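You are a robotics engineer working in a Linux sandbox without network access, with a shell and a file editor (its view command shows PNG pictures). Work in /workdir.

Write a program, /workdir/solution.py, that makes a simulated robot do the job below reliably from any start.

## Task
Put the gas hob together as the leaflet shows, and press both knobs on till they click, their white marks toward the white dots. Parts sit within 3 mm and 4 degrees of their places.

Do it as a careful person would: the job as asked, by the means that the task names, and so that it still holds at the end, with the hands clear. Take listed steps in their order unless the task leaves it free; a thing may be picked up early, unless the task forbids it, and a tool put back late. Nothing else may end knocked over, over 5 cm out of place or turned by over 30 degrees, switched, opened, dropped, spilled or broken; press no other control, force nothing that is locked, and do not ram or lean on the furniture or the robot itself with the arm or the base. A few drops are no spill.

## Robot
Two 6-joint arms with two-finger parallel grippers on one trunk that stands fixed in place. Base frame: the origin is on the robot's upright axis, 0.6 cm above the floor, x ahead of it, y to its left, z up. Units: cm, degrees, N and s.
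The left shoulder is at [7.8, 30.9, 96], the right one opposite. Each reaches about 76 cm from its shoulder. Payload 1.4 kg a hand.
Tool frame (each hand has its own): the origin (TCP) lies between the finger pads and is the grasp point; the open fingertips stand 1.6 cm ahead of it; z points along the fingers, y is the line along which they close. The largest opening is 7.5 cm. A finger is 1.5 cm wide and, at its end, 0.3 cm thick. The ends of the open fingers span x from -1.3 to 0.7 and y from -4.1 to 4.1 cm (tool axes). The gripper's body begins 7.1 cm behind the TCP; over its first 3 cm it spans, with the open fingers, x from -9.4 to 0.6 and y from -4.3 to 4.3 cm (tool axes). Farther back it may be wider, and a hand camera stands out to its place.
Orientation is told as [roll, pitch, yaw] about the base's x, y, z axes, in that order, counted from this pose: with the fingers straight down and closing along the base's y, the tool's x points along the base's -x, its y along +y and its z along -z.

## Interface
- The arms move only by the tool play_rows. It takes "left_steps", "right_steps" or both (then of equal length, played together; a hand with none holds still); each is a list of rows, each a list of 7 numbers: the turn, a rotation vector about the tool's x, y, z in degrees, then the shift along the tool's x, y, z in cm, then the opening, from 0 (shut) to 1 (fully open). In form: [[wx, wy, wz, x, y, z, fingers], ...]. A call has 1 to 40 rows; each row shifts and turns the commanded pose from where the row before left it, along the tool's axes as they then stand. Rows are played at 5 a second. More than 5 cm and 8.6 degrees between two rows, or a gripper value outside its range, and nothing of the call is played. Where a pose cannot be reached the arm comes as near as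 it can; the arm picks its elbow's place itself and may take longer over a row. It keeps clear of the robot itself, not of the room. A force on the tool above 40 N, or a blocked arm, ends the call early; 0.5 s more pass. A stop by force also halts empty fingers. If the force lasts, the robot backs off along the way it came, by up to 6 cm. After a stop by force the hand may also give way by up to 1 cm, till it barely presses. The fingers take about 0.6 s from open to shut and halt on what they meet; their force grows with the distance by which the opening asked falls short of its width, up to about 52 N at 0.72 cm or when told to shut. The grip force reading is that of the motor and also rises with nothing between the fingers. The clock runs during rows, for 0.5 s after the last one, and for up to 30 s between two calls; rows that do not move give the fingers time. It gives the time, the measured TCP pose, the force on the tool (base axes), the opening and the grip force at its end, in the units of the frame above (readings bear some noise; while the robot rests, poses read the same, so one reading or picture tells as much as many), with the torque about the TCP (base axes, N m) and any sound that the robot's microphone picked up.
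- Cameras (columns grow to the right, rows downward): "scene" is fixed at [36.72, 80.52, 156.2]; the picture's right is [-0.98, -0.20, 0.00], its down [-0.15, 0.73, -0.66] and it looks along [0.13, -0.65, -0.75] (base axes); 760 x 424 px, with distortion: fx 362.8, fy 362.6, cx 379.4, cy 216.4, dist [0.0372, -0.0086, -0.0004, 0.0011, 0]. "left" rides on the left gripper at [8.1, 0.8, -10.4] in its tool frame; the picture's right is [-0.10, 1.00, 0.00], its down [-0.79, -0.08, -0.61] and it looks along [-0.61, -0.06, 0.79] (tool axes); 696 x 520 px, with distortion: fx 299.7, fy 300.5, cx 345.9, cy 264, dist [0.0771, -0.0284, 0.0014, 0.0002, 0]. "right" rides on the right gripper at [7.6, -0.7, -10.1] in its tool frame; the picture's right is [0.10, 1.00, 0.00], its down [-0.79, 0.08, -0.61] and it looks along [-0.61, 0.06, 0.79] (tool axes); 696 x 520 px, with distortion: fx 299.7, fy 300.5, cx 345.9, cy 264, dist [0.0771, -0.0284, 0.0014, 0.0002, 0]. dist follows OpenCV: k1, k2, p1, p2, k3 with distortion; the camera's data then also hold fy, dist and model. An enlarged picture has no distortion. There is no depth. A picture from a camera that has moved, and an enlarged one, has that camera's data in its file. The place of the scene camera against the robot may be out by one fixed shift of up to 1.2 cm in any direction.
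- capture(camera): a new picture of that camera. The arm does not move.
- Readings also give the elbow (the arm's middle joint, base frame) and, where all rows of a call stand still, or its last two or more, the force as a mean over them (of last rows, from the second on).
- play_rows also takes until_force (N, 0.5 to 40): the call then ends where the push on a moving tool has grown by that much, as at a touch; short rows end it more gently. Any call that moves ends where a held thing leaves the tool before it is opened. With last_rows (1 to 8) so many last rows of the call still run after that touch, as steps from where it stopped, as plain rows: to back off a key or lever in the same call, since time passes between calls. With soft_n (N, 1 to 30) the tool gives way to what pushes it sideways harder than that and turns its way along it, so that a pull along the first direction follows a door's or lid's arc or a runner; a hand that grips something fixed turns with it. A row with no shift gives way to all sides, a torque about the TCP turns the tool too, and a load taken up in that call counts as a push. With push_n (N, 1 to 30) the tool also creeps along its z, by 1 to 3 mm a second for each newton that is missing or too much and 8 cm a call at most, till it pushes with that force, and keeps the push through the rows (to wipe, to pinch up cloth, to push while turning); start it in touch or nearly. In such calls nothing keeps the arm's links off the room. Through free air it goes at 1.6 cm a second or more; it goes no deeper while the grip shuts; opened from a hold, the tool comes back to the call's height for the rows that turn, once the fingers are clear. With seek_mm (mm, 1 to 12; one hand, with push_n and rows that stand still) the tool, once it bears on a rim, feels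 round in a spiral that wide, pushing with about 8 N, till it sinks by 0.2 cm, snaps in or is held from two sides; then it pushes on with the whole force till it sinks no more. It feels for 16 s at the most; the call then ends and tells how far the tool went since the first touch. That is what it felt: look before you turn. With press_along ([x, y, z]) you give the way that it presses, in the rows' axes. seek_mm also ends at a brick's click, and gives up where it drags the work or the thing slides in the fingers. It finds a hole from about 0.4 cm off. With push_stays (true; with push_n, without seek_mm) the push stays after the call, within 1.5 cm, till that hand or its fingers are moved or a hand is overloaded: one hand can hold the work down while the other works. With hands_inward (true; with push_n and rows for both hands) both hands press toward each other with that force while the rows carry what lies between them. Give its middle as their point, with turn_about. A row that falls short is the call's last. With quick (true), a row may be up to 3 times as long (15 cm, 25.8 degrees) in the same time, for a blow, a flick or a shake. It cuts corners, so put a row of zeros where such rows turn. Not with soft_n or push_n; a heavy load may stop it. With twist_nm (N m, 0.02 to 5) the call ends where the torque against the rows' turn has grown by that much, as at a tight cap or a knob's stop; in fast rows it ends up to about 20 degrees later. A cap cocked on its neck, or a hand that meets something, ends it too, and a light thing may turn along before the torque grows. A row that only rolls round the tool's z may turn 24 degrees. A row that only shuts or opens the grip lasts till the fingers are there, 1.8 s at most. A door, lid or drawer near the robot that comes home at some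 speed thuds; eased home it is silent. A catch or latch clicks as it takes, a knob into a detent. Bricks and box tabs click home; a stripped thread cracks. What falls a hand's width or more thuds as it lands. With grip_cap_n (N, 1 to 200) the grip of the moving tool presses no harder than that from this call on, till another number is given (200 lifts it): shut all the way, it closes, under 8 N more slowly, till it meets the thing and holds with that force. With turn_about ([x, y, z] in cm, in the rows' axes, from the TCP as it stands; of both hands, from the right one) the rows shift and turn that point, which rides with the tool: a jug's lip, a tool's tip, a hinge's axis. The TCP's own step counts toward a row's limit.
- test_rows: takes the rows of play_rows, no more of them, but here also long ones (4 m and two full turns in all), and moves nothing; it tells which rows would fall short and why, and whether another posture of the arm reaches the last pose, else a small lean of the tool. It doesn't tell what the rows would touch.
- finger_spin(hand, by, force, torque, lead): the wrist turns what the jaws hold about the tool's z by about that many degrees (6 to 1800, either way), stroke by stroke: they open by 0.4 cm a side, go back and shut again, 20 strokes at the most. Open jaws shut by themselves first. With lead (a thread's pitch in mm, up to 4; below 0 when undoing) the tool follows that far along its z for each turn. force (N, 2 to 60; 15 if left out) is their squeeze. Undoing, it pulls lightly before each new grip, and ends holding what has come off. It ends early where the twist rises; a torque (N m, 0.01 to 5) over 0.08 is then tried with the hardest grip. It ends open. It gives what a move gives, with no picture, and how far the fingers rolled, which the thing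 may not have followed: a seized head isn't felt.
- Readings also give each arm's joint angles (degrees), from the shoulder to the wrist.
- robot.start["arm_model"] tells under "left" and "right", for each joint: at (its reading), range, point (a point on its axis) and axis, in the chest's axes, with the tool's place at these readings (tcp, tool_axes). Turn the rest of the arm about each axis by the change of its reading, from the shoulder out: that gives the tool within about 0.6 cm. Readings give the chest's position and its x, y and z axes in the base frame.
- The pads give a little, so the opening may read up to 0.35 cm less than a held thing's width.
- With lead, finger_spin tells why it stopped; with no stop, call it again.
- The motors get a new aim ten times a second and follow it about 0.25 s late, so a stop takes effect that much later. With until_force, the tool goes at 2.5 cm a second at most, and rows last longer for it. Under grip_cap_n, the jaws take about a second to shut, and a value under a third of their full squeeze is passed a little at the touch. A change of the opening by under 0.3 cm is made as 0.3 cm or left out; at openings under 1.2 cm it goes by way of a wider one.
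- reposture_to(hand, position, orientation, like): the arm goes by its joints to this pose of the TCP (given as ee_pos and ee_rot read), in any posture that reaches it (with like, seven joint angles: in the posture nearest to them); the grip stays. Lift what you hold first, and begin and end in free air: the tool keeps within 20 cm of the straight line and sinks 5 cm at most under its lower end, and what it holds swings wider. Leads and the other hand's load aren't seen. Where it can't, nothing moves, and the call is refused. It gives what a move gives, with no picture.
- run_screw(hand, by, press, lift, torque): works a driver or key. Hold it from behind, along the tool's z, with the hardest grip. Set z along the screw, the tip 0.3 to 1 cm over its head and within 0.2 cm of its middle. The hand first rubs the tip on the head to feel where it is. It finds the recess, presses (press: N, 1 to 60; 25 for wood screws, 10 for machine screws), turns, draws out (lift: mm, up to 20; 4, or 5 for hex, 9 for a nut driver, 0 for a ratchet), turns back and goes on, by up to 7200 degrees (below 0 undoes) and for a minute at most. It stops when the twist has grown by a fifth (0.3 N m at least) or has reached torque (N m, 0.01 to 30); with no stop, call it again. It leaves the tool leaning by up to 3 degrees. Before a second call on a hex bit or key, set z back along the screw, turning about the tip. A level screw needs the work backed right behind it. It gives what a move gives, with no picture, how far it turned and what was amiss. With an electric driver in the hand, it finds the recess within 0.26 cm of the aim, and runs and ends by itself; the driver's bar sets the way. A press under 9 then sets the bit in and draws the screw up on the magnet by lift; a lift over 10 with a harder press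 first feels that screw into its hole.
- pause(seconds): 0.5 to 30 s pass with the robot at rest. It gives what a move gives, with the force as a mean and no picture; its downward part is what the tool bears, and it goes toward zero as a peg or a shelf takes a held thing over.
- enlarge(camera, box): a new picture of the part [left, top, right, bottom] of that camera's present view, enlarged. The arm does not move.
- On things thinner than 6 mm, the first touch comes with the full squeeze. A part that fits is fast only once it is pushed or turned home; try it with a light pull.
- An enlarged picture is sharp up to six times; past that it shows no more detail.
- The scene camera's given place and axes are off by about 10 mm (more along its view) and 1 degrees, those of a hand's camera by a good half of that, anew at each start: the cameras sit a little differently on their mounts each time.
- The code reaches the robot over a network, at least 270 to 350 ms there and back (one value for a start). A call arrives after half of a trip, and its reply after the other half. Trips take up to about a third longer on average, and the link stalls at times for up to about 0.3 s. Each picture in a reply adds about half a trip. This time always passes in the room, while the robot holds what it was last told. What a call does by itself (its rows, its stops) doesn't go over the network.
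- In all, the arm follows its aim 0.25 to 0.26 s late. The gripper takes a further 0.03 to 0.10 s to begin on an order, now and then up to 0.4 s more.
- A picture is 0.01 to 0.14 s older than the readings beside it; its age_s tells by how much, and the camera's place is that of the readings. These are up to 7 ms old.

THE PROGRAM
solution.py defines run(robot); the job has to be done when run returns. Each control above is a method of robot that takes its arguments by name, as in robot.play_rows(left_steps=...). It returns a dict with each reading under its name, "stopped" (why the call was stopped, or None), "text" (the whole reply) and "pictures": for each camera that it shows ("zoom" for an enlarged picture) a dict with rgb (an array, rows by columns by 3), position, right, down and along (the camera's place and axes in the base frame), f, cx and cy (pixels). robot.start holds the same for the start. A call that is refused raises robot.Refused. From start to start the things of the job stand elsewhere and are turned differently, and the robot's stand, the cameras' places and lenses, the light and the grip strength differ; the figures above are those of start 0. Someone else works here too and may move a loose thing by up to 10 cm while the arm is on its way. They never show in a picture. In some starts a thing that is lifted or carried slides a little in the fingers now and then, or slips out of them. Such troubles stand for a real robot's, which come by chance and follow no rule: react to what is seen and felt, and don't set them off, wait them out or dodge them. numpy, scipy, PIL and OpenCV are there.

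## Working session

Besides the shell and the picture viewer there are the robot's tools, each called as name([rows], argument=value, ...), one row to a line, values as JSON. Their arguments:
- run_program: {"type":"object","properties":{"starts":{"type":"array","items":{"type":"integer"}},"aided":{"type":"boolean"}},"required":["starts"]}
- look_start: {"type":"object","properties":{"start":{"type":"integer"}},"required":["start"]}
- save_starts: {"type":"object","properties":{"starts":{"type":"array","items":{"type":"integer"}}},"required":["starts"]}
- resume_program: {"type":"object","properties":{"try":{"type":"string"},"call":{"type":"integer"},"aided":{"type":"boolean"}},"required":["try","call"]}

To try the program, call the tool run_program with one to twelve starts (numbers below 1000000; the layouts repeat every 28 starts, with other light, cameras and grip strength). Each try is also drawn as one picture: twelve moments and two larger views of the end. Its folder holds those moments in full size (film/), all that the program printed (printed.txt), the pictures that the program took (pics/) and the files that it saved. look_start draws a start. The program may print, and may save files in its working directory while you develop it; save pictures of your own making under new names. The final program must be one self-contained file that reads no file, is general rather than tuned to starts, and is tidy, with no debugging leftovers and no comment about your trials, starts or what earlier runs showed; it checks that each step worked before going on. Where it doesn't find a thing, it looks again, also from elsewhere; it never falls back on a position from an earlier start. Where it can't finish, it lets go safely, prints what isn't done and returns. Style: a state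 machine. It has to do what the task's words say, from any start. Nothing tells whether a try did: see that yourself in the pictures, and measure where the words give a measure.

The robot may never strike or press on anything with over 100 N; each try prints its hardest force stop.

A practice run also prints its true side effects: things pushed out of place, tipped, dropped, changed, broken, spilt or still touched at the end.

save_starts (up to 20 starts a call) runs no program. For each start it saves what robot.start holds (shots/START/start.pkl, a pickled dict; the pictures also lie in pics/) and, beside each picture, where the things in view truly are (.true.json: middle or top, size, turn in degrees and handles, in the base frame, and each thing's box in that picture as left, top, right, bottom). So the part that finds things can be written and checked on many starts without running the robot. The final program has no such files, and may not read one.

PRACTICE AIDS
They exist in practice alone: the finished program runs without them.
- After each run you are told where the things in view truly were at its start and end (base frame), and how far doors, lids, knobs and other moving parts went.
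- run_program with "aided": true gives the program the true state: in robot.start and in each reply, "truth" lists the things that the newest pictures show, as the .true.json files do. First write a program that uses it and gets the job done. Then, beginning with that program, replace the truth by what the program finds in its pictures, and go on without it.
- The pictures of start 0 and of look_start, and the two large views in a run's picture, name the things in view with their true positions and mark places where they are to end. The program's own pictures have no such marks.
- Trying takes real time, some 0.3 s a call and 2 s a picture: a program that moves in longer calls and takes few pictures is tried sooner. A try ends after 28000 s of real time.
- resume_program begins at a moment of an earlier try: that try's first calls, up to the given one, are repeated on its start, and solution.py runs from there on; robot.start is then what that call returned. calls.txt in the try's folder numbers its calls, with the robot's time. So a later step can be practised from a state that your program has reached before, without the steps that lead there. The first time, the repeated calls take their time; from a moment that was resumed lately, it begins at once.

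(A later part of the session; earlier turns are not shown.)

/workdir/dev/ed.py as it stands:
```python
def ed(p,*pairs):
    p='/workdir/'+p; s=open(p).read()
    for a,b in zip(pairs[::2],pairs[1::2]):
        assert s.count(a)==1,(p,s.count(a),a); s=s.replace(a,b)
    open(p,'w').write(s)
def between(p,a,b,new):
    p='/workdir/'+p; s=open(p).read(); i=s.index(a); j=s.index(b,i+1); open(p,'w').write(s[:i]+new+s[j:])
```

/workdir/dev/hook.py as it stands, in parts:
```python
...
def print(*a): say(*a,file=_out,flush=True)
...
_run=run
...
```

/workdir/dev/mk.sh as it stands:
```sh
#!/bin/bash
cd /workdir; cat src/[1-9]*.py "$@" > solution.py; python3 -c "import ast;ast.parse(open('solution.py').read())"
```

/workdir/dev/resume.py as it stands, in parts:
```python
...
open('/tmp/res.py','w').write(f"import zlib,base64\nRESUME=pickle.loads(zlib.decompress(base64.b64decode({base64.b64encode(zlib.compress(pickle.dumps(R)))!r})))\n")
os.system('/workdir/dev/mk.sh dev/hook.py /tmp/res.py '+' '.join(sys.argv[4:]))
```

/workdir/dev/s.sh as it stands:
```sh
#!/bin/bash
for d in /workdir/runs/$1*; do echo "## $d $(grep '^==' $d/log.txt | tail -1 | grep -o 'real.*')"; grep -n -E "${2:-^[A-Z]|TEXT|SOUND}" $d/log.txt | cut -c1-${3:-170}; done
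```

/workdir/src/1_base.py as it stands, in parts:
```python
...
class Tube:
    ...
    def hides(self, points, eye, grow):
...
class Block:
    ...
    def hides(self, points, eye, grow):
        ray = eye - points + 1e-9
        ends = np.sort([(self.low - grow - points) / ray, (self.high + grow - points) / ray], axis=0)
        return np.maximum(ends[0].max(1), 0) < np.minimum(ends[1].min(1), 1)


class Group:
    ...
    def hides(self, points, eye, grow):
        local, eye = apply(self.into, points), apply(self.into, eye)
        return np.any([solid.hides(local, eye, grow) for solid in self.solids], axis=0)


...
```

run_program(starts=[8,13,1,5,14,21,17,23,11,20])

```text
start 8: the program crashed; ended at 12 s after 5 calls; force stops 0; side effects: none; picture: runs/021_start8/film.png
truly, at the start (base frame, cm): gas hob middle [47.9, 13.3, 77.7], turned -75.0 degrees; drip plate middle [50.0, 58.0, 74.8], turned 105.0 degrees; large burner base middle [56.7, 46.4, 75.4], turned 105.0 degrees; large flame ring middle [47.0, 43.8, 75.0], turned 105.0 degrees; large burner cap middle [37.9, 41.2, 74.9], turned 105.0 degrees; pan support middle [31.6, 53.1, 77.2], turned -75.0 degrees; drip plate middle [71.9, -24.5, 74.8], turned 105.0 degrees; small burner base middle [74.6, -6.9, 75.4], turned -159.0 degrees; small flame ring middle [62.3, -13.6, 75.0], turned 105.0 degrees; small burner cap middle [54.7, -13.1, 74.9], turned 102.0 degrees; pan support middle [53.5, -29.4, 77.2], turned -75.0 degrees; gas knob middle [29.7, 38.8, 75.4], turned -110.0 degrees; gas knob middle [44.8, -17.9, 75.4], turned -40.0 degrees
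truly, at the end (base frame, cm): gas hob middle [47.9, 13.3, 77.7], turned -75.0 degrees; drip plate middle [50.0, 58.0, 74.8], turned 105.0 degrees; large burner base middle [56.7, 46.4, 75.4], turned 105.0 degrees; large flame ring middle [47.0, 43.8, 75.0], turned 105.0 degrees; large burner cap middle [37.9, 41.2, 74.9], turned 105.0 degrees; pan support middle [31.6, 53.1, 77.2], turned -75.0 degrees; drip plate middle [71.9, -24.5, 74.8], turned 105.0 degrees; small burner base middle [74.6, -6.9, 75.4], turned -159.0 degrees; small flame ring middle [62.3, -13.6, 75.0], turned 105.0 degrees; small burner cap middle [54.7, -13.1, 74.9], turned 102.0 degrees; pan support middle [53.5, -29.4, 77.2], turned -75.0 degrees; gas knob middle [29.7, 38.8, 75.4], turned -110.0 degrees; gas knob middle [44.8, -17.9, 75.4], turned -40.0 degrees; cream burner tray middle [41.4, 51.4, 74.4], turned -75.0 degrees
Traceback (most recent call last):
  File "solution.py", line 1689, in run
    try: _run(robot)
         ~~~~^^^^^^^
  File "solution.py", line 1626, in run
    Assembly(robot).run()
    ~~~~~~~~~~~~~~~~~~~^^
  File "solution.py", line 1327, in run
    state = getattr(self, state.name.lower())()
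  File "solution.py", line 1713, in _find
    if not R: return _fh(s)
                     ~~~^^^
  File "solution.py", line 1660, in g
    print(f'== {name} {s.arm.side} {s.step.name if s.step else ""} t{s.arm.reply["clock"]} real{time.time()-T0:.0f}'); r=f(s)
                                                                                                                         ~^^^
  File "solution.py", line 1343, in find_hob
    if self.arm in self.uncalibrated and not calibrate_mount(self.arm):
                                             ~~~~~~~~~~~~~~~^^^^^^^^^^
  File "solution.py", line 967, in calibrate_mount
    fit = arm.look(around).fit(shape, tool, doubt, pivot=tips, starts=300)
  File "solution.py", line 1640, in _fit
    t=time.process_time(); r=_pf(s,shape,guess,doubt,others,pivot,starts)
                             ~~~^^^^^^^^^^^^^^^^^^^^^^^^^^^^^^^^^^^^^^^^^
  File "solution.py", line 526, in fit
    edges = self.outline(shape, result.pose, others)
  File "solution.py", line 513, in outline
    hidden[:shape.rounded] |= body.hides(rounded, 2 * rounded - eye, -0.11)
    ~~~~~~^^^^^^^^^^^^^^^^
IndexError: invalid index to scalar variable.

start 13: the program crashed; ended at 11 s after 5 calls; force stops 0; side effects: none; picture: runs/021_start13/film.png
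truly, at the start (base frame, cm): gas hob middle [40.4, 3.2, 78.4], turned -76.0 degrees; drip plate middle [44.8, 47.7, 75.5], turned 102.0 degrees; large burner base middle [59.2, 35.2, 75.8], turned -88.0 degrees; large flame ring middle [41.1, 33.7, 75.8], turned 102.0 degrees; large burner cap middle [31.8, 31.5, 75.7], turned 102.0 degrees; pan support middle [26.2, 43.8, 77.9], turned -78.0 degrees; drip plate middle [65.6, -36.1, 75.5], turned 101.0 degrees; small burner base middle [70.4, -20.5, 76.2], turned -59.0 degrees; small flame ring middle [53.7, -24.4, 75.8], turned -49.0 degrees; small burner cap middle [45.6, -26.6, 75.7], turned 18.0 degrees; pan support middle [47.0, -39.8, 77.9], turned -79.0 degrees; gas knob middle [23.6, 29.6, 76.1], turned -113.0 degrees; gas knob middle [37.2, -26.6, 76.1], turned 119.0 degrees; cream burner tray middle [35.9, 41.6, 75.2], turned -78.0 degrees; purple burner tray middle [55.0, -33.9, 75.2], turned -79.0 degrees
truly, at the end (base frame, cm): gas hob middle [40.4, 3.2, 78.4], turned -76.0 degrees; drip plate middle [44.8, 47.7, 75.5], turned 102.0 degrees; large burner base middle [59.2, 35.2, 75.8], turned -88.0 degrees; large flame ring middle [41.1, 33.7, 75.8], turned 102.0 degrees; large burner cap middle [31.8, 31.5, 75.7], turned 102.0 degrees; pan support middle [26.2, 43.8, 77.9], turned -78.0 degrees; drip plate middle [65.6, -36.1, 75.5], turned 101.0 degrees; small burner base middle [70.4, -20.5, 76.2], turned -59.0 degrees; small flame ring middle [53.7, -24.4, 75.8], turned -49.0 degrees; small burner cap middle [45.6, -26.6, 75.7], turned 18.0 degrees; pan support middle [47.0, -39.8, 77.9], turned -79.0 degrees; gas knob middle [23.6, 29.6, 76.1], turned -113.0 degrees; gas knob middle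 [37.2, -26.6, 76.1], turned 119.0 degrees; cream burner tray middle [35.9, 41.6, 75.2], turned -78.0 degrees
Traceback (most recent call last):
  File "solution.py", line 1689, in run
    try: _run(robot)
         ~~~~^^^^^^^
  File "solution.py", line 1626, in run
    Assembly(robot).run()
    ~~~~~~~~~~~~~~~~~~~^^
  File "solution.py", line 1327, in run
    state = getattr(self, state.name.lower())()
  File "solution.py", line 1713, in _find
    if not R: return _fh(s)
                     ~~~^^^
  File "solution.py", line 1660, in g
    print(f'== {name} {s.arm.side} {s.step.name if s.step else ""} t{s.arm.reply["clock"]} real{time.time()-T0:.0f}'); r=f(s)
                                                                                                                         ~^^^
  File "solution.py", line 1343, in find_hob
    if self.arm in self.uncalibrated and not calibrate_mount(self.arm):
                                             ~~~~~~~~~~~~~~~^^^^^^^^^^
  File "solution.py", line 967, in calibrate_mount
    fit = arm.look(around).fit(shape, tool, doubt, pivot=tips, starts=300)
  File "solution.py", line 1640, in _fit
    t=time.process_time(); r=_pf(s,shape,guess,doubt,others,pivot,starts)
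                             ~~~^^^^^^^^^^^^^^^^^^^^^^^^^^^^^^^^^^^^^^^^^
  File "solution.py", line 526, in fit
    edges = self.outline(shape, result.pose, others)
  File "solution.py", line 513, in outline
    hidden[:shape.rounded] |= body.hides(rounded, 2 * rounded - eye, -0.11)
    ~~~~~~^^^^^^^^^^^^^^^^
IndexError: invalid index to scalar variable.

start 1: the program crashed; ended at 9 s after 5 calls; force stops 0; side effects: none; picture: runs/021_start1/film.png
truly, at the start (base frame, cm): gas hob middle [40.1, 8.0, 78.1], turned -81.0 degrees; drip plate middle [45.9, 53.0, 75.2], turned 96.0 degrees; large burner base middle [50.8, 40.4, 75.9], turned 96.0 degrees; large flame ring middle [40.8, 39.4, 75.5], turned 96.0 degrees; large burner cap middle [31.4, 38.1, 75.4], turned 96.0 degrees; pan support middle [27.0, 50.9, 77.6], turned -84.0 degrees; drip plate middle [57.2, -35.0, 75.2], turned 96.0 degrees; small burner base middle [59.4, -21.7, 75.9], turned 96.0 degrees; small flame ring middle [50.1, -21.0, 75.5], turned 67.0 degrees; small burner cap middle [39.9, -23.4, 75.4], turned 96.0 degrees; pan support middle [38.3, -36.8, 77.6], turned -84.0 degrees; gas knob middle [24.0, 34.7, 75.8], turned -150.0 degrees; gas knob middle [31.5, -24.1, 75.8], turned -49.0 degrees; cream burner tray middle [36.4, 47.7, 74.9], turned -84.0 degrees; purple burner tray middle [46.8, -31.8, 74.9], turned -84.0 degrees
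truly, at the end (base frame, cm): gas hob middle [40.1, 8.0, 78.1], turned -81.0 degrees; drip plate middle [45.9, 53.0, 75.2], turned 96.0 degrees; large burner base middle [50.8, 40.4, 75.9], turned 96.0 degrees; large flame ring middle [40.8, 39.4, 75.5], turned 96.0 degrees; large burner cap middle [31.4, 38.1, 75.4], turned 96.0 degrees; pan support middle [27.0, 50.9, 77.6], turned -84.0 degrees; drip plate middle [57.2, -35.0, 75.2], turned 96.0 degrees; small burner base middle [59.4, -21.7, 75.9], turned 96.0 degrees; small flame ring middle [50.1, -21.0, 75.5], turned 67.0 degrees; small burner cap middle [39.9, -23.4, 75.4], turned 96.0 degrees; pan support middle [38.3, -36.8, 77.6], turned -84.0 degrees; gas knob middle [24.0, 34.7, 75.8], turned -150.0 degrees; gas knob middle [31.5, -24.1, 75.8], turned -49.0 degrees; cream burner tray middle [36.4, 47.7, 74.9], turned -84.0 degrees; purple burner tray middle [46.8, -31.8, 74.9], turned -84.0 degrees
Traceback (most recent call last):
  File "solution.py", line 1689, in run
    try: _run(robot)
         ~~~~^^^^^^^
  File "solution.py", line 1626, in run
    Assembly(robot).run()
    ~~~~~~~~~~~~~~~~~~~^^
  File "solution.py", line 1327, in run
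    state = getattr(self, state.name.lower())()
  File "solution.py", line 1713, in _find
    if not R: return _fh(s)
                     ~~~^^^
  File "solution.py", line 1660, in g
    print(f'== {name} {s.arm.side} {s.step.name if s.step else ""} t{s.arm.reply["clock"]} real{time.time()-T0:.0f}'); r=f(s)
                                                                                                                         ~^^^
  File "solution.py", line 1343, in find_hob
    if self.arm in self.uncalibrated and not calibrate_mount(self.arm):
                                             ~~~~~~~~~~~~~~~^^^^^^^^^^
  File "solution.py", line 967, in calibrate_mount
    fit = arm.look(around).fit(shape, tool, doubt, pivot=tips, starts=300)
  File "solution.py", line 1640, in _fit
    t=time.process_time(); r=_pf(s,shape,guess,doubt,others,pivot,starts)
                             ~~~^^^^^^^^^^^^^^^^^^^^^^^^^^^^^^^^^^^^^^^^^
  File "solution.py", line 526, in fit
    edges = self.outline(shape, result.pose, others)
  File "solution.py", line 513, in outline
    hidden[:shape.rounded] |= body.hides(rounded, 2 * rounded - eye, -0.11)
    ~~~~~~^^^^^^^^^^^^^^^^
IndexError: invalid index to scalar variable.

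start 5: the program crashed; ended at 11 s after 5 calls; force stops 0; side effects: none; picture: runs/021_start5/film.png
truly, at the start (base frame, cm): gas hob middle [53.0, 4.3, 77.1], turned -85.0 degrees; drip plate middle [55.6, 47.7, 74.2], turned 99.0 degrees; large burner base middle [61.1, 35.4, 74.8], turned 99.0 degrees; large flame ring middle [51.2, 33.9, 74.4], turned 99.0 degrees; large burner cap middle [41.8, 32.2, 74.3], turned 99.0 degrees; pan support middle [36.8, 44.8, 76.6], turned -81.0 degrees; drip plate middle [68.0, -38.8, 74.2], turned 96.0 degrees; small burner base middle [73.0, -22.8, 74.8], turned 95.0 degrees; small flame ring middle [60.2, -26.5, 74.4], turned 96.0 degrees; small burner cap middle [50.8, -27.3, 74.3], turned 96.0 degrees; pan support middle [49.1, -40.7, 76.6], turned -84.0 degrees; gas knob middle [33.5, 30.7, 74.8], turned -116.0 degrees; gas knob middle [40.4, -28.6, 74.8], turned 46.0 degrees; cream burner tray middle [46.4, 42.0, 73.8], turned -81.0 degrees; purple burner tray middle [57.6, -35.6, 73.8], turned -84.0 degrees
truly, at the end (base frame, cm): gas hob middle [53.0, 4.3, 77.1], turned -85.0 degrees; drip plate middle [55.6, 47.7, 74.2], turned 99.0 degrees; large burner base middle [61.1, 35.4, 74.8], turned 99.0 degrees; large flame ring middle [51.2, 33.9, 74.4], turned 99.0 degrees; large burner cap middle [41.8, 32.2, 74.3], turned 99.0 degrees; pan support middle [36.8, 44.8, 76.6], turned -81.0 degrees; drip plate middle [68.0, -38.8, 74.2], turned 96.0 degrees; small burner base middle [73.0, -22.8, 74.8], turned 95.0 degrees; small flame ring middle [60.2, -26.5, 74.4], turned 96.0 degrees; small burner cap middle [50.8, -27.3, 74.3], turned 96.0 degrees; pan support middle [49.1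, -40.7, 76.6], turned -84.0 degrees; gas knob middle [33.5, 30.7, 74.8], turned -116.0 degrees; gas knob middle [40.4, -28.6, 74.8], turned 46.0 degrees; cream burner tray middle [46.4, 42.0, 73.8], turned -81.0 degrees
Traceback (most recent call last):
  File "solution.py", line 1689, in run
    try: _run(robot)
         ~~~~^^^^^^^
  File "solution.py", line 1626, in run
    Assembly(robot).run()
    ~~~~~~~~~~~~~~~~~~~^^
  File "solution.py", line 1327, in run
    state = getattr(self, state.name.lower())()
  File "solution.py", line 1713, in _find
    if not R: return _fh(s)
                     ~~~^^^
  File "solution.py", line 1660, in g
    print(f'== {name} {s.arm.side} {s.step.name if s.step else ""} t{s.arm.reply["clock"]} real{time.time()-T0:.0f}'); r=f(s)
                                                                                                                         ~^^^
  File "solution.py", line 1343, in find_hob
    if self.arm in self.uncalibrated and not calibrate_mount(self.arm):
                                             ~~~~~~~~~~~~~~~^^^^^^^^^^
  File "solution.py", line 967, in calibrate_mount
    fit = arm.look(around).fit(shape, tool, doubt, pivot=tips, starts=300)
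  File "solution.py", line 1640, in _fit
    t=time.process_time(); r=_pf(s,shape,guess,doubt,others,pivot,starts)
                             ~~~^^^^^^^^^^^^^^^^^^^^^^^^^^^^^^^^^^^^^^^^^
  File "solution.py", line 526, in fit
    edges = self.outline(shape, result.pose, others)
  File "solution.py", line 513, in outline
    hidden[:shape.rounded] |= body.hides(rounded, 2 * rounded - eye, -0.11)
    ~~~~~~^^^^^^^^^^^^^^^^
IndexError: invalid index to scalar variable.

start 14: the program crashed; ended at 9 s after 5 calls; force stops 0; side effects: none; picture: runs/021_start14/film.png
truly, at the start (base frame, cm): gas hob middle [43.0, -6.5, 78.2], turned -92.0 degrees; drip plate middle [59.6, 36.2, 75.3], turned 87.0 degrees; large burner base middle [75.9, 18.7, 75.6], turned -115.0 degrees; large flame ring middle [52.3, 23.6, 75.6], turned 87.0 degrees; large burner cap middle [42.8, 24.0, 75.5], turned 87.0 degrees; pan support middle [40.6, 37.3, 77.7], turned -93.0 degrees; drip plate middle [51.9, -52.2, 75.3], turned 82.0 degrees; small burner base middle [57.2, -39.9, 76.0], turned 82.0 degrees; small flame ring middle [47.3, -38.5, 75.6], turned 82.0 degrees; small burner cap middle [38.4, -34.7, 75.5], turned 19.0 degrees; pan support middle [33.1, -49.6, 77.7], turned -98.0 degrees; gas knob middle [34.3, 24.3, 75.9], turned -128.0 degrees; gas knob middle [28.5, -34.1, 75.9], turned 69.0 degrees; cream burner tray middle [49.3, 32.6, 75.0], turned -93.0 degrees; purple burner tray middle [42.6, -46.7, 75.0], turned -98.0 degrees
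truly, at the end (base frame, cm): gas hob middle [43.0, -6.5, 78.2], turned -92.0 degrees; drip plate middle [59.6, 36.2, 75.3], turned 87.0 degrees; large burner base middle [75.9, 18.7, 75.6], turned -115.0 degrees; large flame ring middle [52.3, 23.6, 75.6], turned 87.0 degrees; large burner cap middle [42.8, 24.0, 75.5], turned 87.0 degrees; pan support middle [40.6, 37.3, 77.7], turned -93.0 degrees; drip plate middle [51.9, -52.2, 75.3], turned 82.0 degrees; small burner base middle [57.2, -39.9, 76.0], turned 82.0 degrees; small flame ring middle [47.3, -38.5, 75.6], turned 82.0 degrees; small burner cap middle [38.4, -34.7, 75.5], turned 19.0 degrees; pan support middle [33.1, -49.6, 77.7], turned -98.0 degrees; gas knob middle [34.3, 24.3, 75.9], turned -128.0 degrees; cream burner tray middle [49.3, 32.6, 75.0], turned -93.0 degrees
Traceback (most recent call last):
  File "solution.py", line 1689, in run
    try: _run(robot)
         ~~~~^^^^^^^
  File "solution.py", line 1626, in run
    Assembly(robot).run()
    ~~~~~~~~~~~~~~~~~~~^^
  File "solution.py", line 1327, in run
    state = getattr(self, state.name.lower())()
  File "solution.py", line 1713, in _find
    if not R: return _fh(s)
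                     ~~~^^^
  File "solution.py", line 1660, in g
    print(f'== {name} {s.arm.side} {s.step.name if s.step else ""} t{s.arm.reply["clock"]} real{time.time()-T0:.0f}'); r=f(s)
                                                                                                                         ~^^^
  File "solution.py", line 1343, in find_hob
    if self.arm in self.uncalibrated and not calibrate_mount(self.arm):
                                             ~~~~~~~~~~~~~~~^^^^^^^^^^
  File "solution.py", line 967, in calibrate_mount
    fit = arm.look(around).fit(shape, tool, doubt, pivot=tips, starts=300)
  File "solution.py", line 1640, in _fit
    t=time.process_time(); r=_pf(s,shape,guess,doubt,others,pivot,starts)
                             ~~~^^^^^^^^^^^^^^^^^^^^^^^^^^^^^^^^^^^^^^^^^
  File "solution.py", line 526, in fit
    edges = self.outline(shape, result.pose, others)
  File "solution.py", line 513, in outline
    hidden[:shape.rounded] |= body.hides(rounded, 2 * rounded - eye, -0.11)
    ~~~~~~^^^^^^^^^^^^^^^^
IndexError: invalid index to scalar variable.

start 21: the program crashed; ended at 9 s after 5 calls; force stops 0; side effects: none; picture: runs/021_start21/film.png
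truly, at the start (base frame, cm): gas hob middle [50.0, 12.0, 77.8], turned -83.0 degrees; drip plate middle [57.9, 56.1, 74.9], turned 97.0 degrees; large burner base middle [67.4, 42.0, 75.6], turned -43.0 degrees; large flame ring middle [53.1, 42.4, 75.2], turned 97.0 degrees; large burner cap middle [43.7, 41.0, 75.1], turned 97.0 degrees; pan support middle [39.0, 53.7, 77.3], turned -83.0 degrees; drip plate middle [68.0, -30.1, 74.9], turned -169.0 degrees; small burner base middle [73.8, -11.6, 75.6], turned 32.0 degrees; small flame ring middle [60.7, -16.5, 75.2], turned 97.0 degrees; small burner cap middle [49.8, -16.5, 75.1], turned -170.0 degrees; pan support middle [50.0, -31.0, 77.3], turned -83.0 degrees; gas knob middle [35.6, 40.5, 75.5], turned -87.0 degrees; gas knob middle [42.8, -18.4, 75.5], turned -48.0 degrees; cream burner tray middle [48.5, 50.7, 74.6], turned -83.0 degrees; purple burner tray middle [58.4, -25.7, 74.6], turned -83.0 degrees
truly, at the end (base frame, cm): gas hob middle [50.0, 12.0, 77.8], turned -83.0 degrees; drip plate middle [57.9, 56.1, 74.9], turned 97.0 degrees; large burner base middle [67.4, 42.0, 75.6], turned -43.0 degrees; large flame ring middle [53.1, 42.4, 75.2], turned 97.0 degrees; large burner cap middle [43.7, 41.0, 75.1], turned 97.0 degrees; pan support middle [39.0, 53.7, 77.3], turned -83.0 degrees; drip plate middle [68.0, -30.1, 74.9], turned -169.0 degrees; small burner base middle [73.8, -11.6, 75.6], turned 32.0 degrees; small flame ring middle [60.7, -16.5, 75.2], turned 97.0 degrees; small burner cap middle [49.8, -16.5, 75.1], turned -170.0 degrees; pan support middle [50.0, -31.0, 77.3], turned -83.0 degrees; gas knob middle [35.6, 40.5, 75.5], turned -87.0 degrees; gas knob middle [42.8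, -18.4, 75.5], turned -48.0 degrees; cream burner tray middle [48.5, 50.7, 74.6], turned -83.0 degrees
Traceback (most recent call last):
  File "solution.py", line 1689, in run
    try: _run(robot)
         ~~~~^^^^^^^
  File "solution.py", line 1626, in run
    Assembly(robot).run()
    ~~~~~~~~~~~~~~~~~~~^^
  File "solution.py", line 1327, in run
    state = getattr(self, state.name.lower())()
  File "solution.py", line 1713, in _find
    if not R: return _fh(s)
                     ~~~^^^
  File "solution.py", line 1660, in g
    print(f'== {name} {s.arm.side} {s.step.name if s.step else ""} t{s.arm.reply["clock"]} real{time.time()-T0:.0f}'); r=f(s)
                                                                                                                         ~^^^
  File "solution.py", line 1343, in find_hob
    if self.arm in self.uncalibrated and not calibrate_mount(self.arm):
                                             ~~~~~~~~~~~~~~~^^^^^^^^^^
  File "solution.py", line 967, in calibrate_mount
    fit = arm.look(around).fit(shape, tool, doubt, pivot=tips, starts=300)
  File "solution.py", line 1640, in _fit
    t=time.process_time(); r=_pf(s,shape,guess,doubt,others,pivot,starts)
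                             ~~~^^^^^^^^^^^^^^^^^^^^^^^^^^^^^^^^^^^^^^^^^
  File "solution.py", line 526, in fit
    edges = self.outline(shape, result.pose, others)
  File "solution.py", line 513, in outline
    hidden[:shape.rounded] |= body.hides(rounded, 2 * rounded - eye, -0.11)
    ~~~~~~^^^^^^^^^^^^^^^^
IndexError: invalid index to scalar variable.

start 17: the program crashed; ended at 11 s after 5 calls; force stops 0; side effects: none; picture: runs/021_start17/film.png
truly, at the start (base frame, cm): gas hob middle [40.0, 8.4, 78.8], turned -75.0 degrees; drip plate middle [43.3, 53.4, 75.9], turned 102.0 degrees; large burner base middle [49.3, 41.4, 76.6], turned 102.0 degrees; large flame ring middle [39.5, 39.4, 76.2], turned 102.0 degrees; large burner cap middle [30.3, 37.3, 76.1], turned 102.0 degrees; pan support middle [24.7, 49.6, 78.3], turned -78.0 degrees; drip plate middle [65.4, -29.4, 75.9], turned 109.0 degrees; small burner base middle [64.6, -16.0, 76.6], turned 109.0 degrees; small flame ring middle [55.1, -19.2, 76.2], turned 109.0 degrees; small burner cap middle [46.1, -22.0, 76.1], turned 109.0 degrees; pan support middle [47.5, -35.5, 78.3], turned -71.0 degrees; gas knob middle [22.0, 35.4, 76.5], turned -113.0 degrees; gas knob middle [38.7, -26.0, 76.5], turned -147.0 degrees; cream burner tray middle [34.3, 47.3, 75.6], turned -78.0 degrees; purple burner tray middle [54.6, -28.6, 75.6], turned -71.0 degrees
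truly, at the end (base frame, cm): gas hob middle [40.0, 8.4, 78.8], turned -75.0 degrees; drip plate middle [43.3, 53.4, 75.9], turned 102.0 degrees; large burner base middle [49.3, 41.4, 76.6], turned 102.0 degrees; large flame ring middle [39.5, 39.4, 76.2], turned 102.0 degrees; large burner cap middle [30.3, 37.3, 76.1], turned 102.0 degrees; pan support middle [24.7, 49.6, 78.3], turned -78.0 degrees; drip plate middle [65.4, -29.4, 75.9], turned 109.0 degrees; small burner base middle [64.6, -16.0, 76.6], turned 109.0 degrees; small flame ring middle [55.1, -19.2, 76.2], turned 109.0 degrees; small burner cap middle [46.1, -22.0, 76.1], turned 109.0 degrees; pan support middle [47.5, -35.5, 78.3], turned -71.0 degrees; gas knob middle [22.0, 35.4, 76.5], turned -113.0 degrees; gas knob middle [38.7, -26.0, 76.5], turned -147.0 degrees; cream burner tray middle [34.3, 47.3, 75.6], turned -78.0 degrees; purple burner tray middle [54.6, -28.6, 75.6], turned -71.0 degrees
Traceback (most recent call last):
  File "solution.py", line 1689, in run
    try: _run(robot)
         ~~~~^^^^^^^
  File "solution.py", line 1626, in run
    Assembly(robot).run()
    ~~~~~~~~~~~~~~~~~~~^^
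  File "solution.py", line 1327, in run
    state = getattr(self, state.name.lower())()
  File "solution.py", line 1713, in _find
    if not R: return _fh(s)
                     ~~~^^^
  File "solution.py", line 1660, in g
    print(f'== {name} {s.arm.side} {s.step.name if s.step else ""} t{s.arm.reply["clock"]} real{time.time()-T0:.0f}'); r=f(s)
                                                                                                                         ~^^^
  File "solution.py", line 1343, in find_hob
    if self.arm in self.uncalibrated and not calibrate_mount(self.arm):
                                             ~~~~~~~~~~~~~~~^^^^^^^^^^
  File "solution.py", line 967, in calibrate_mount
    fit = arm.look(around).fit(shape, tool, doubt, pivot=tips, starts=300)
  File "solution.py", line 1640, in _fit
    t=time.process_time(); r=_pf(s,shape,guess,doubt,others,pivot,starts)
                             ~~~^^^^^^^^^^^^^^^^^^^^^^^^^^^^^^^^^^^^^^^^^
  File "solution.py", line 526, in fit
    edges = self.outline(shape, result.pose, others)
  File "solution.py", line 513, in outline
    hidden[:shape.rounded] |= body.hides(rounded, 2 * rounded - eye, -0.11)
    ~~~~~~^^^^^^^^^^^^^^^^
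IndexError: invalid index to scalar variable.

start 23: the program crashed; ended at 9 s after 5 calls; force stops 0; side effects: none; picture: runs/021_start23/film.png
truly, at the start (base frame, cm): gas hob middle [51.6, 7.0, 78.2], turned -101.0 degrees; drip plate middle [73.9, 46.1, 75.3], turned 78.0 degrees; large burner base middle [77.8, 31.6, 75.9], turned 156.0 degrees; large flame ring middle [64.8, 34.8, 75.5], turned 78.0 degrees; large burner cap middle [55.5, 36.6, 75.4], turned 78.0 degrees; pan support middle [55.3, 50.2, 77.7], turned -102.0 degrees; drip plate middle [55.8, -37.3, 75.3], turned 78.0 degrees; small burner base middle [65.3, -24.5, 75.9], turned 140.0 degrees; small flame ring middle [52.2, -23.2, 75.5], turned 78.0 degrees; small burner cap middle [42.9, -21.0, 75.4], turned 78.0 degrees; pan support middle [37.2, -33.3, 77.7], turned -102.0 degrees; gas knob middle [47.1, 38.2, 75.9], turned -137.0 degrees; gas knob middle [34.7, -19.0, 75.9], turned -67.0 degrees; purple burner tray middle [46.9, -31.1, 74.9], turned -102.0 degrees; cream burner tray middle [63.2, 44.2, 74.9], turned -102.0 degrees
truly, at the end (base frame, cm): gas hob middle [51.6, 7.0, 78.2], turned -101.0 degrees; drip plate middle [73.9, 46.1, 75.3], turned 78.0 degrees; large burner base middle [77.8, 31.6, 75.9], turned 156.0 degrees; large flame ring middle [64.8, 34.8, 75.5], turned 78.0 degrees; large burner cap middle [55.5, 36.6, 75.4], turned 78.0 degrees; pan support middle [55.3, 50.2, 77.7], turned -102.0 degrees; drip plate middle [55.8, -37.3, 75.3], turned 78.0 degrees; small burner base middle [65.3, -24.5, 75.9], turned 140.0 degrees; small flame ring middle [52.2, -23.2, 75.5], turned 78.0 degrees; small burner cap middle [42.9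, -21.0, 75.4], turned 78.0 degrees; pan support middle [37.2, -33.3, 77.7], turned -102.0 degrees; gas knob middle [47.1, 38.2, 75.9], turned -137.0 degrees; gas knob middle [34.7, -19.0, 75.9], turned -67.0 degrees; purple burner tray middle [46.9, -31.1, 74.9], turned -102.0 degrees
Traceback (most recent call last):
  File "solution.py", line 1689, in run
    try: _run(robot)
         ~~~~^^^^^^^
  File "solution.py", line 1626, in run
    Assembly(robot).run()
    ~~~~~~~~~~~~~~~~~~~^^
  File "solution.py", line 1327, in run
    state = getattr(self, state.name.lower())()
  File "solution.py", line 1713, in _find
    if not R: return _fh(s)
                     ~~~^^^
  File "solution.py", line 1660, in g
    print(f'== {name} {s.arm.side} {s.step.name if s.step else ""} t{s.arm.reply["clock"]} real{time.time()-T0:.0f}'); r=f(s)
                                                                                                                         ~^^^
  File "solution.py", line 1343, in find_hob
    if self.arm in self.uncalibrated and not calibrate_mount(self.arm):
                                             ~~~~~~~~~~~~~~~^^^^^^^^^^
  File "solution.py", line 967, in calibrate_mount
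    fit = arm.look(around).fit(shape, tool, doubt, pivot=tips, starts=300)
  File "solution.py", line 1640, in _fit
    t=time.process_time(); r=_pf(s,shape,guess,doubt,others,pivot,starts)
                             ~~~^^^^^^^^^^^^^^^^^^^^^^^^^^^^^^^^^^^^^^^^^
  File "solution.py", line 526, in fit
    edges = self.outline(shape, result.pose, others)
  File "solution.py", line 513, in outline
    hidden[:shape.rounded] |= body.hides(rounded, 2 * rounded - eye, -0.11)
    ~~~~~~^^^^^^^^^^^^^^^^
IndexError: invalid index to scalar variable.

start 11: the program crashed; ended at 9 s after 5 calls; force stops 0; side effects: none; picture: runs/021_start11/film.png
truly, at the start (base frame, cm): gas hob middle [43.8, 12.5, 77.8], turned -78.0 degrees; drip plate middle [48.3, 57.1, 74.9], turned 102.0 degrees; large burner base middle [54.4, 45.1, 75.6], turned 102.0 degrees; large flame ring middle [44.6, 43.0, 75.2], turned 102.0 degrees; large burner cap middle [35.3, 40.9, 75.1], turned 102.0 degrees; pan support middle [29.7, 53.2, 77.4], turned -78.0 degrees; drip plate middle [65.8, -27.2, 74.9], turned 104.0 degrees; small burner base middle [69.1, -9.5, 75.6], turned 16.0 degrees; small flame ring middle [56.3, -16.2, 75.2], turned 104.0 degrees; small burner cap middle [48.2, -15.4, 75.1], turned 155.0 degrees; pan support middle [47.4, -31.8, 77.4], turned -76.0 degrees; gas knob middle [27.1, 38.9, 75.5], turned -113.0 degrees; gas knob middle [36.3, -21.1, 75.5], turned 59.0 degrees; cream burner tray middle [39.4, 50.9, 74.6], turned -78.0 degrees; purple burner tray middle [55.1, -25.6, 74.6], turned -76.0 degrees
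truly, at the end (base frame, cm): gas hob middle [43.8, 12.5, 77.8], turned -78.0 degrees; drip plate middle [48.3, 57.1, 74.9], turned 102.0 degrees; large burner base middle [54.4, 45.1, 75.6], turned 102.0 degrees; large flame ring middle [44.6, 43.0, 75.2], turned 102.0 degrees; large burner cap middle [35.3, 40.9, 75.1], turned 102.0 degrees; pan support middle [29.7, 53.2, 77.4], turned -78.0 degrees; drip plate middle [65.8, -27.2, 74.9], turned 104.0 degrees; small burner base middle [69.1, -9.5, 75.6], turned 16.0 degrees; small flame ring middle [56.3, -16.2, 75.2], turned 104.0 degrees; small burner cap middle [48.2, -15.4, 75.1], turned 155.0 degrees; pan support middle [47.4, -31.8, 77.4], turned -76.0 degrees; gas knob middle [27.1, 38.9, 75.5], turned -113.0 degrees; gas knob middle [36.3, -21.1, 75.5], turned 59.0 degrees; cream burner tray middle [39.4, 50.9, 74.6], turned -78.0 degrees; purple burner tray middle [55.1, -25.6, 74.6], turned -76.0 degrees
Traceback (most recent call last):
  File "solution.py", line 1689, in run
    try: _run(robot)
         ~~~~^^^^^^^
  File "solution.py", line 1626, in run
    Assembly(robot).run()
    ~~~~~~~~~~~~~~~~~~~^^
  File "solution.py", line 1327, in run
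    state = getattr(self, state.name.lower())()
  File "solution.py", line 1713, in _find
    if not R: return _fh(s)
                     ~~~^^^
  File "solution.py", line 1660, in g
    print(f'== {name} {s.arm.side} {s.step.name if s.step else ""} t{s.arm.reply["clock"]} real{time.time()-T0:.0f}'); r=f(s)
                                                                                                                         ~^^^
  File "solution.py", line 1343, in find_hob
    if self.arm in self.uncalibrated and not calibrate_mount(self.arm):
                                             ~~~~~~~~~~~~~~~^^^^^^^^^^
  File "solution.py", line 967, in calibrate_mount
    fit = arm.look(around).fit(shape, tool, doubt, pivot=tips, starts=300)
  File "solution.py", line 1640, in _fit
    t=time.process_time(); r=_pf(s,shape,guess,doubt,others,pivot,starts)
                             ~~~^^^^^^^^^^^^^^^^^^^^^^^^^^^^^^^^^^^^^^^^^
  File "solution.py", line 526, in fit
    edges = self.outline(shape, result.pose, others)
  File "solution.py", line 513, in outline
    hidden[:shape.rounded] |= body.hides(rounded, 2 * rounded - eye, -0.11)
    ~~~~~~^^^^^^^^^^^^^^^^
IndexError: invalid index to scalar variable.

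start 20: the program crashed; ended at 9 s after 5 calls; force stops 0; side effects: none; picture: runs/021_start20/film.png
truly, at the start (base frame, cm): gas hob middle [51.2, 1.9, 77.2], turned -99.0 degrees; drip plate middle [72.0, 41.9, 74.3], turned 80.0 degrees; large burner base middle [73.1, 28.5, 74.9], turned 80.0 degrees; large flame ring middle [63.3, 30.3, 74.5], turned 80.0 degrees; large burner cap middle [53.9, 31.8, 74.4], turned 80.0 degrees; pan support middle [53.3, 45.3, 76.7], turned -100.0 degrees; drip plate middle [54.6, -43.0, 74.3], turned 78.0 degrees; small burner base middle [58.9, -29.9, 74.9], turned -10.0 degrees; small flame ring middle [51.0, -29.0, 74.5], turned 78.0 degrees; small burner cap middle [41.8, -26.7, 74.4], turned 78.0 degrees; pan support middle [36.0, -39.0, 76.7], turned -102.0 degrees; gas knob middle [43.1, 33.8, 74.9], turned 74.0 degrees; gas knob middle [31.1, -25.1, 74.9], turned -89.0 degrees; purple burner tray middle [45.7, -36.8, 73.9], turned -102.0 degrees; cream burner tray middle [61.4, 39.5, 73.9], turned -100.0 degrees
truly, at the end (base frame, cm): gas hob middle [51.2, 1.9, 77.2], turned -99.0 degrees; drip plate middle [72.0, 41.9, 74.3], turned 80.0 degrees; large burner base middle [73.1, 28.5, 74.9], turned 80.0 degrees; large flame ring middle [63.3, 30.3, 74.5], turned 80.0 degrees; large burner cap middle [53.9, 31.8, 74.4], turned 80.0 degrees; pan support middle [53.3, 45.3, 76.7], turned -100.0 degrees; drip plate middle [54.6, -43.0, 74.3], turned 78.0 degrees; small burner base middle [58.9, -29.9, 74.9], turned -10.0 degrees; small flame ring middle [51.0, -29.0, 74.5], turned 78.0 degrees; small burner cap middle [41.8, -26.7, 74.4], turned 78.0 degrees; pan support middle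 [36.0, -39.0, 76.7], turned -102.0 degrees; gas knob middle [43.1, 33.8, 74.9], turned 74.0 degrees; gas knob middle [31.1, -25.1, 74.9], turned -89.0 degrees; cream burner tray middle [61.4, 39.5, 73.9], turned -100.0 degrees
Traceback (most recent call last):
  File "solution.py", line 1689, in run
    try: _run(robot)
         ~~~~^^^^^^^
  File "solution.py", line 1626, in run
    Assembly(robot).run()
    ~~~~~~~~~~~~~~~~~~~^^
  File "solution.py", line 1327, in run
    state = getattr(self, state.name.lower())()
  File "solution.py", line 1713, in _find
    if not R: return _fh(s)
                     ~~~^^^
  File "solution.py", line 1660, in g
    print(f'== {name} {s.arm.side} {s.step.name if s.step else ""} t{s.arm.reply["clock"]} real{time.time()-T0:.0f}'); r=f(s)
                                                                                                                         ~^^^
  File "solution.py", line 1343, in find_hob
    if self.arm in self.uncalibrated and not calibrate_mount(self.arm):
                                             ~~~~~~~~~~~~~~~^^^^^^^^^^
  File "solution.py", line 967, in calibrate_mount
    fit = arm.look(around).fit(shape, tool, doubt, pivot=tips, starts=300)
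  File "solution.py", line 1640, in _fit
    t=time.process_time(); r=_pf(s,shape,guess,doubt,others,pivot,starts)
                             ~~~^^^^^^^^^^^^^^^^^^^^^^^^^^^^^^^^^^^^^^^^^
  File "solution.py", line 526, in fit
    edges = self.outline(shape, result.pose, others)
  File "solution.py", line 513, in outline
    hidden[:shape.rounded] |= body.hides(rounded, 2 * rounded - eye, -0.11)
    ~~~~~~^^^^^^^^^^^^^^^^
IndexError: invalid index to scalar variable.
```

```bash
cd /workdir && cat > /tmp/e.py <<'EOF'
exec(open('dev/ed.py').read())
ed('src/1_base.py','''        return np.any([solid.hides(local, eye, grow) for solid in self.solids], axis=0)
''','''        hidden = np.zeros(len(points), bool)
        for solid in self.solids:
            hidden |= solid.hides(local, eye, grow)
        return hidden
''')
ed('dev/hook.py','''    try: _run(robot)
''','''    try: _run(robot)
    except Exception:
        import traceback; print('CRASH',traceback.format_exc()); say('CRASHED, see log.txt')
''')
EOF
python3 /tmp/e.py; dev/mk.sh dev/hook.py; python3 -m pyflakes solution.py 2>&1 | head
```

```text
python3.13: No module named pyflakes
```

run_program(starts=[8,13])

```text
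start 8: the program ran to its end; ended at 1242 s after 611 calls; force stops 0; side effects: none; picture: runs/022_start8/film.png
truly, at the start (base frame, cm): gas hob middle [47.9, 13.3, 77.7], turned -75.0 degrees; drip plate middle [50.0, 58.0, 74.8], turned 105.0 degrees; large burner base middle [56.7, 46.4, 75.4], turned 105.0 degrees; large flame ring middle [47.0, 43.8, 75.0], turned 105.0 degrees; large burner cap middle [37.9, 41.2, 74.9], turned 105.0 degrees; pan support middle [31.6, 53.1, 77.2], turned -75.0 degrees; drip plate middle [71.9, -24.5, 74.8], turned 105.0 degrees; small burner base middle [74.6, -6.9, 75.4], turned -159.0 degrees; small flame ring middle [62.3, -13.6, 75.0], turned 105.0 degrees; small burner cap middle [54.7, -13.1, 74.9], turned 102.0 degrees; pan support middle [53.5, -29.4, 77.2], turned -75.0 degrees; gas knob middle [29.7, 38.8, 75.4], turned -110.0 degrees; gas knob middle [44.8, -17.9, 75.4], turned -40.0 degrees
truly, at the end (base frame, cm): gas hob middle [47.9, 13.3, 77.7], turned -75.0 degrees; drip plate middle [47.2, 24.4, 80.6], turned 60.0 degrees; large burner base middle [47.2, 24.4, 81.5], turned 100.0 degrees; large flame ring middle [47.1, 24.5, 83.0], turned 90.0 degrees; large burner cap middle [47.1, 24.5, 83.9], turned 75.0 degrees; pan support middle [47.3, 24.4, 83.0], turned -165.0 degrees; drip plate middle [52.7, 3.1, 80.6], turned -173.0 degrees; small burner base middle [52.8, 3.1, 81.5], turned -82.0 degrees; small flame ring middle [52.8, 3.1, 83.0], turned 138.0 degrees; small burner cap middle [52.9, 3.0, 83.9], turned 107.0 degrees; pan support middle [52.7, 3.1, 83.0], turned 15.0 degrees; gas knob middle [36.3, 14.9, 81.2], turned -76.0 degrees; gas knob middle [38.6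, 6.2, 81.2], turned -74.0 degrees; cream burner tray middle [41.4, 51.4, 74.4], turned -75.0 degrees; purple burner tray middle [61.2, -22.6, 74.4], turned -67.0 degrees

start 13: the program ran to its end; ended at 1117 s after 584 calls; force stops 0; side effects: none; picture: runs/022_start13/film.png
truly, at the start (base frame, cm): gas hob middle [40.4, 3.2, 78.4], turned -76.0 degrees; drip plate middle [44.8, 47.7, 75.5], turned 102.0 degrees; large burner base middle [59.2, 35.2, 75.8], turned -88.0 degrees; large flame ring middle [41.1, 33.7, 75.8], turned 102.0 degrees; large burner cap middle [31.8, 31.5, 75.7], turned 102.0 degrees; pan support middle [26.2, 43.8, 77.9], turned -78.0 degrees; drip plate middle [65.6, -36.1, 75.5], turned 101.0 degrees; small burner base middle [70.4, -20.5, 76.2], turned -59.0 degrees; small flame ring middle [53.7, -24.4, 75.8], turned -49.0 degrees; small burner cap middle [45.6, -26.6, 75.7], turned 18.0 degrees; pan support middle [47.0, -39.8, 77.9], turned -79.0 degrees; gas knob middle [23.6, 29.6, 76.1], turned -113.0 degrees; gas knob middle [37.2, -26.6, 76.1], turned 119.0 degrees; cream burner tray middle [35.9, 41.6, 75.2], turned -78.0 degrees; purple burner tray middle [55.0, -33.9, 75.2], turned -79.0 degrees
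truly, at the end (base frame, cm): gas hob middle [40.4, 3.2, 78.4], turned -76.0 degrees; drip plate middle [39.9, 14.4, 81.3], turned 42.0 degrees; large burner base middle [39.8, 14.5, 82.3], turned -146.0 degrees; large flame ring middle [39.9, 14.6, 83.8], turned 73.0 degrees; large burner cap middle [39.8, 14.5, 84.7], turned 42.0 degrees; pan support middle [40.0, 14.5, 83.7], turned -165.0 degrees; drip plate middle [45.4, -7.0, 81.3], turned 161.0 degrees; small burner base middle [45.3, -7.0, 82.3], turned -29.0 degrees; small flame ring middle [45.2, -7.0, 83.8], turned 11.0 degrees; small burner cap middle [45.2, -7.0, 84.7], turned 48.0 degrees; pan support middle [45.3, -7.0, 83.7], turned 15.0 degrees; gas knob middle [28.9, 4.9, 81.9], turned -75.0 degrees; gas knob middle [31.1, -3.8, 81.9], turned -76.0 degrees; cream burner tray middle [35.9, 41.6, 75.2], turned -78.0 degrees; purple burner tray middle [55.0, -33.9, 75.2], turned -79.0 degrees
```

```bash
cd /workdir; dev/s.sh 022 "^[A-Z]|SOUND" 120; grep -h shut runs/022_start8/log.txt | awk '{printf "%s/%s ",$4,$5}'
```

```text
## /workdir/runs/022_start13 real1240
648:   SOUND heard snap
719:   SOUND heard snap
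731:The hob is assembled.
## /workdir/runs/022_start8 real1508
248:PICK: the drip plate (small burner) is not under the hand
954:   SOUND heard snap
1058:   SOUND heard snap
1070:The hob is assembled.
0.22/7.4 0.22/7.3 5.58/10.5 5.52/54.6 0.56/9.7 0.48/57.4 0.92/29.8 0.9/57.4 5.76/10.9 5.7/55.1 1.72/8.4 1.64/48.5 5.8/10.9 5.74/53.7 4.72/6.3 4.6/56.4 0.58/6.9 0.54/57.7 0.58/6.4 0.54/56.7 1.32/7.7 1.24/57.7 1.32/5.9 1.24/52.8 
```

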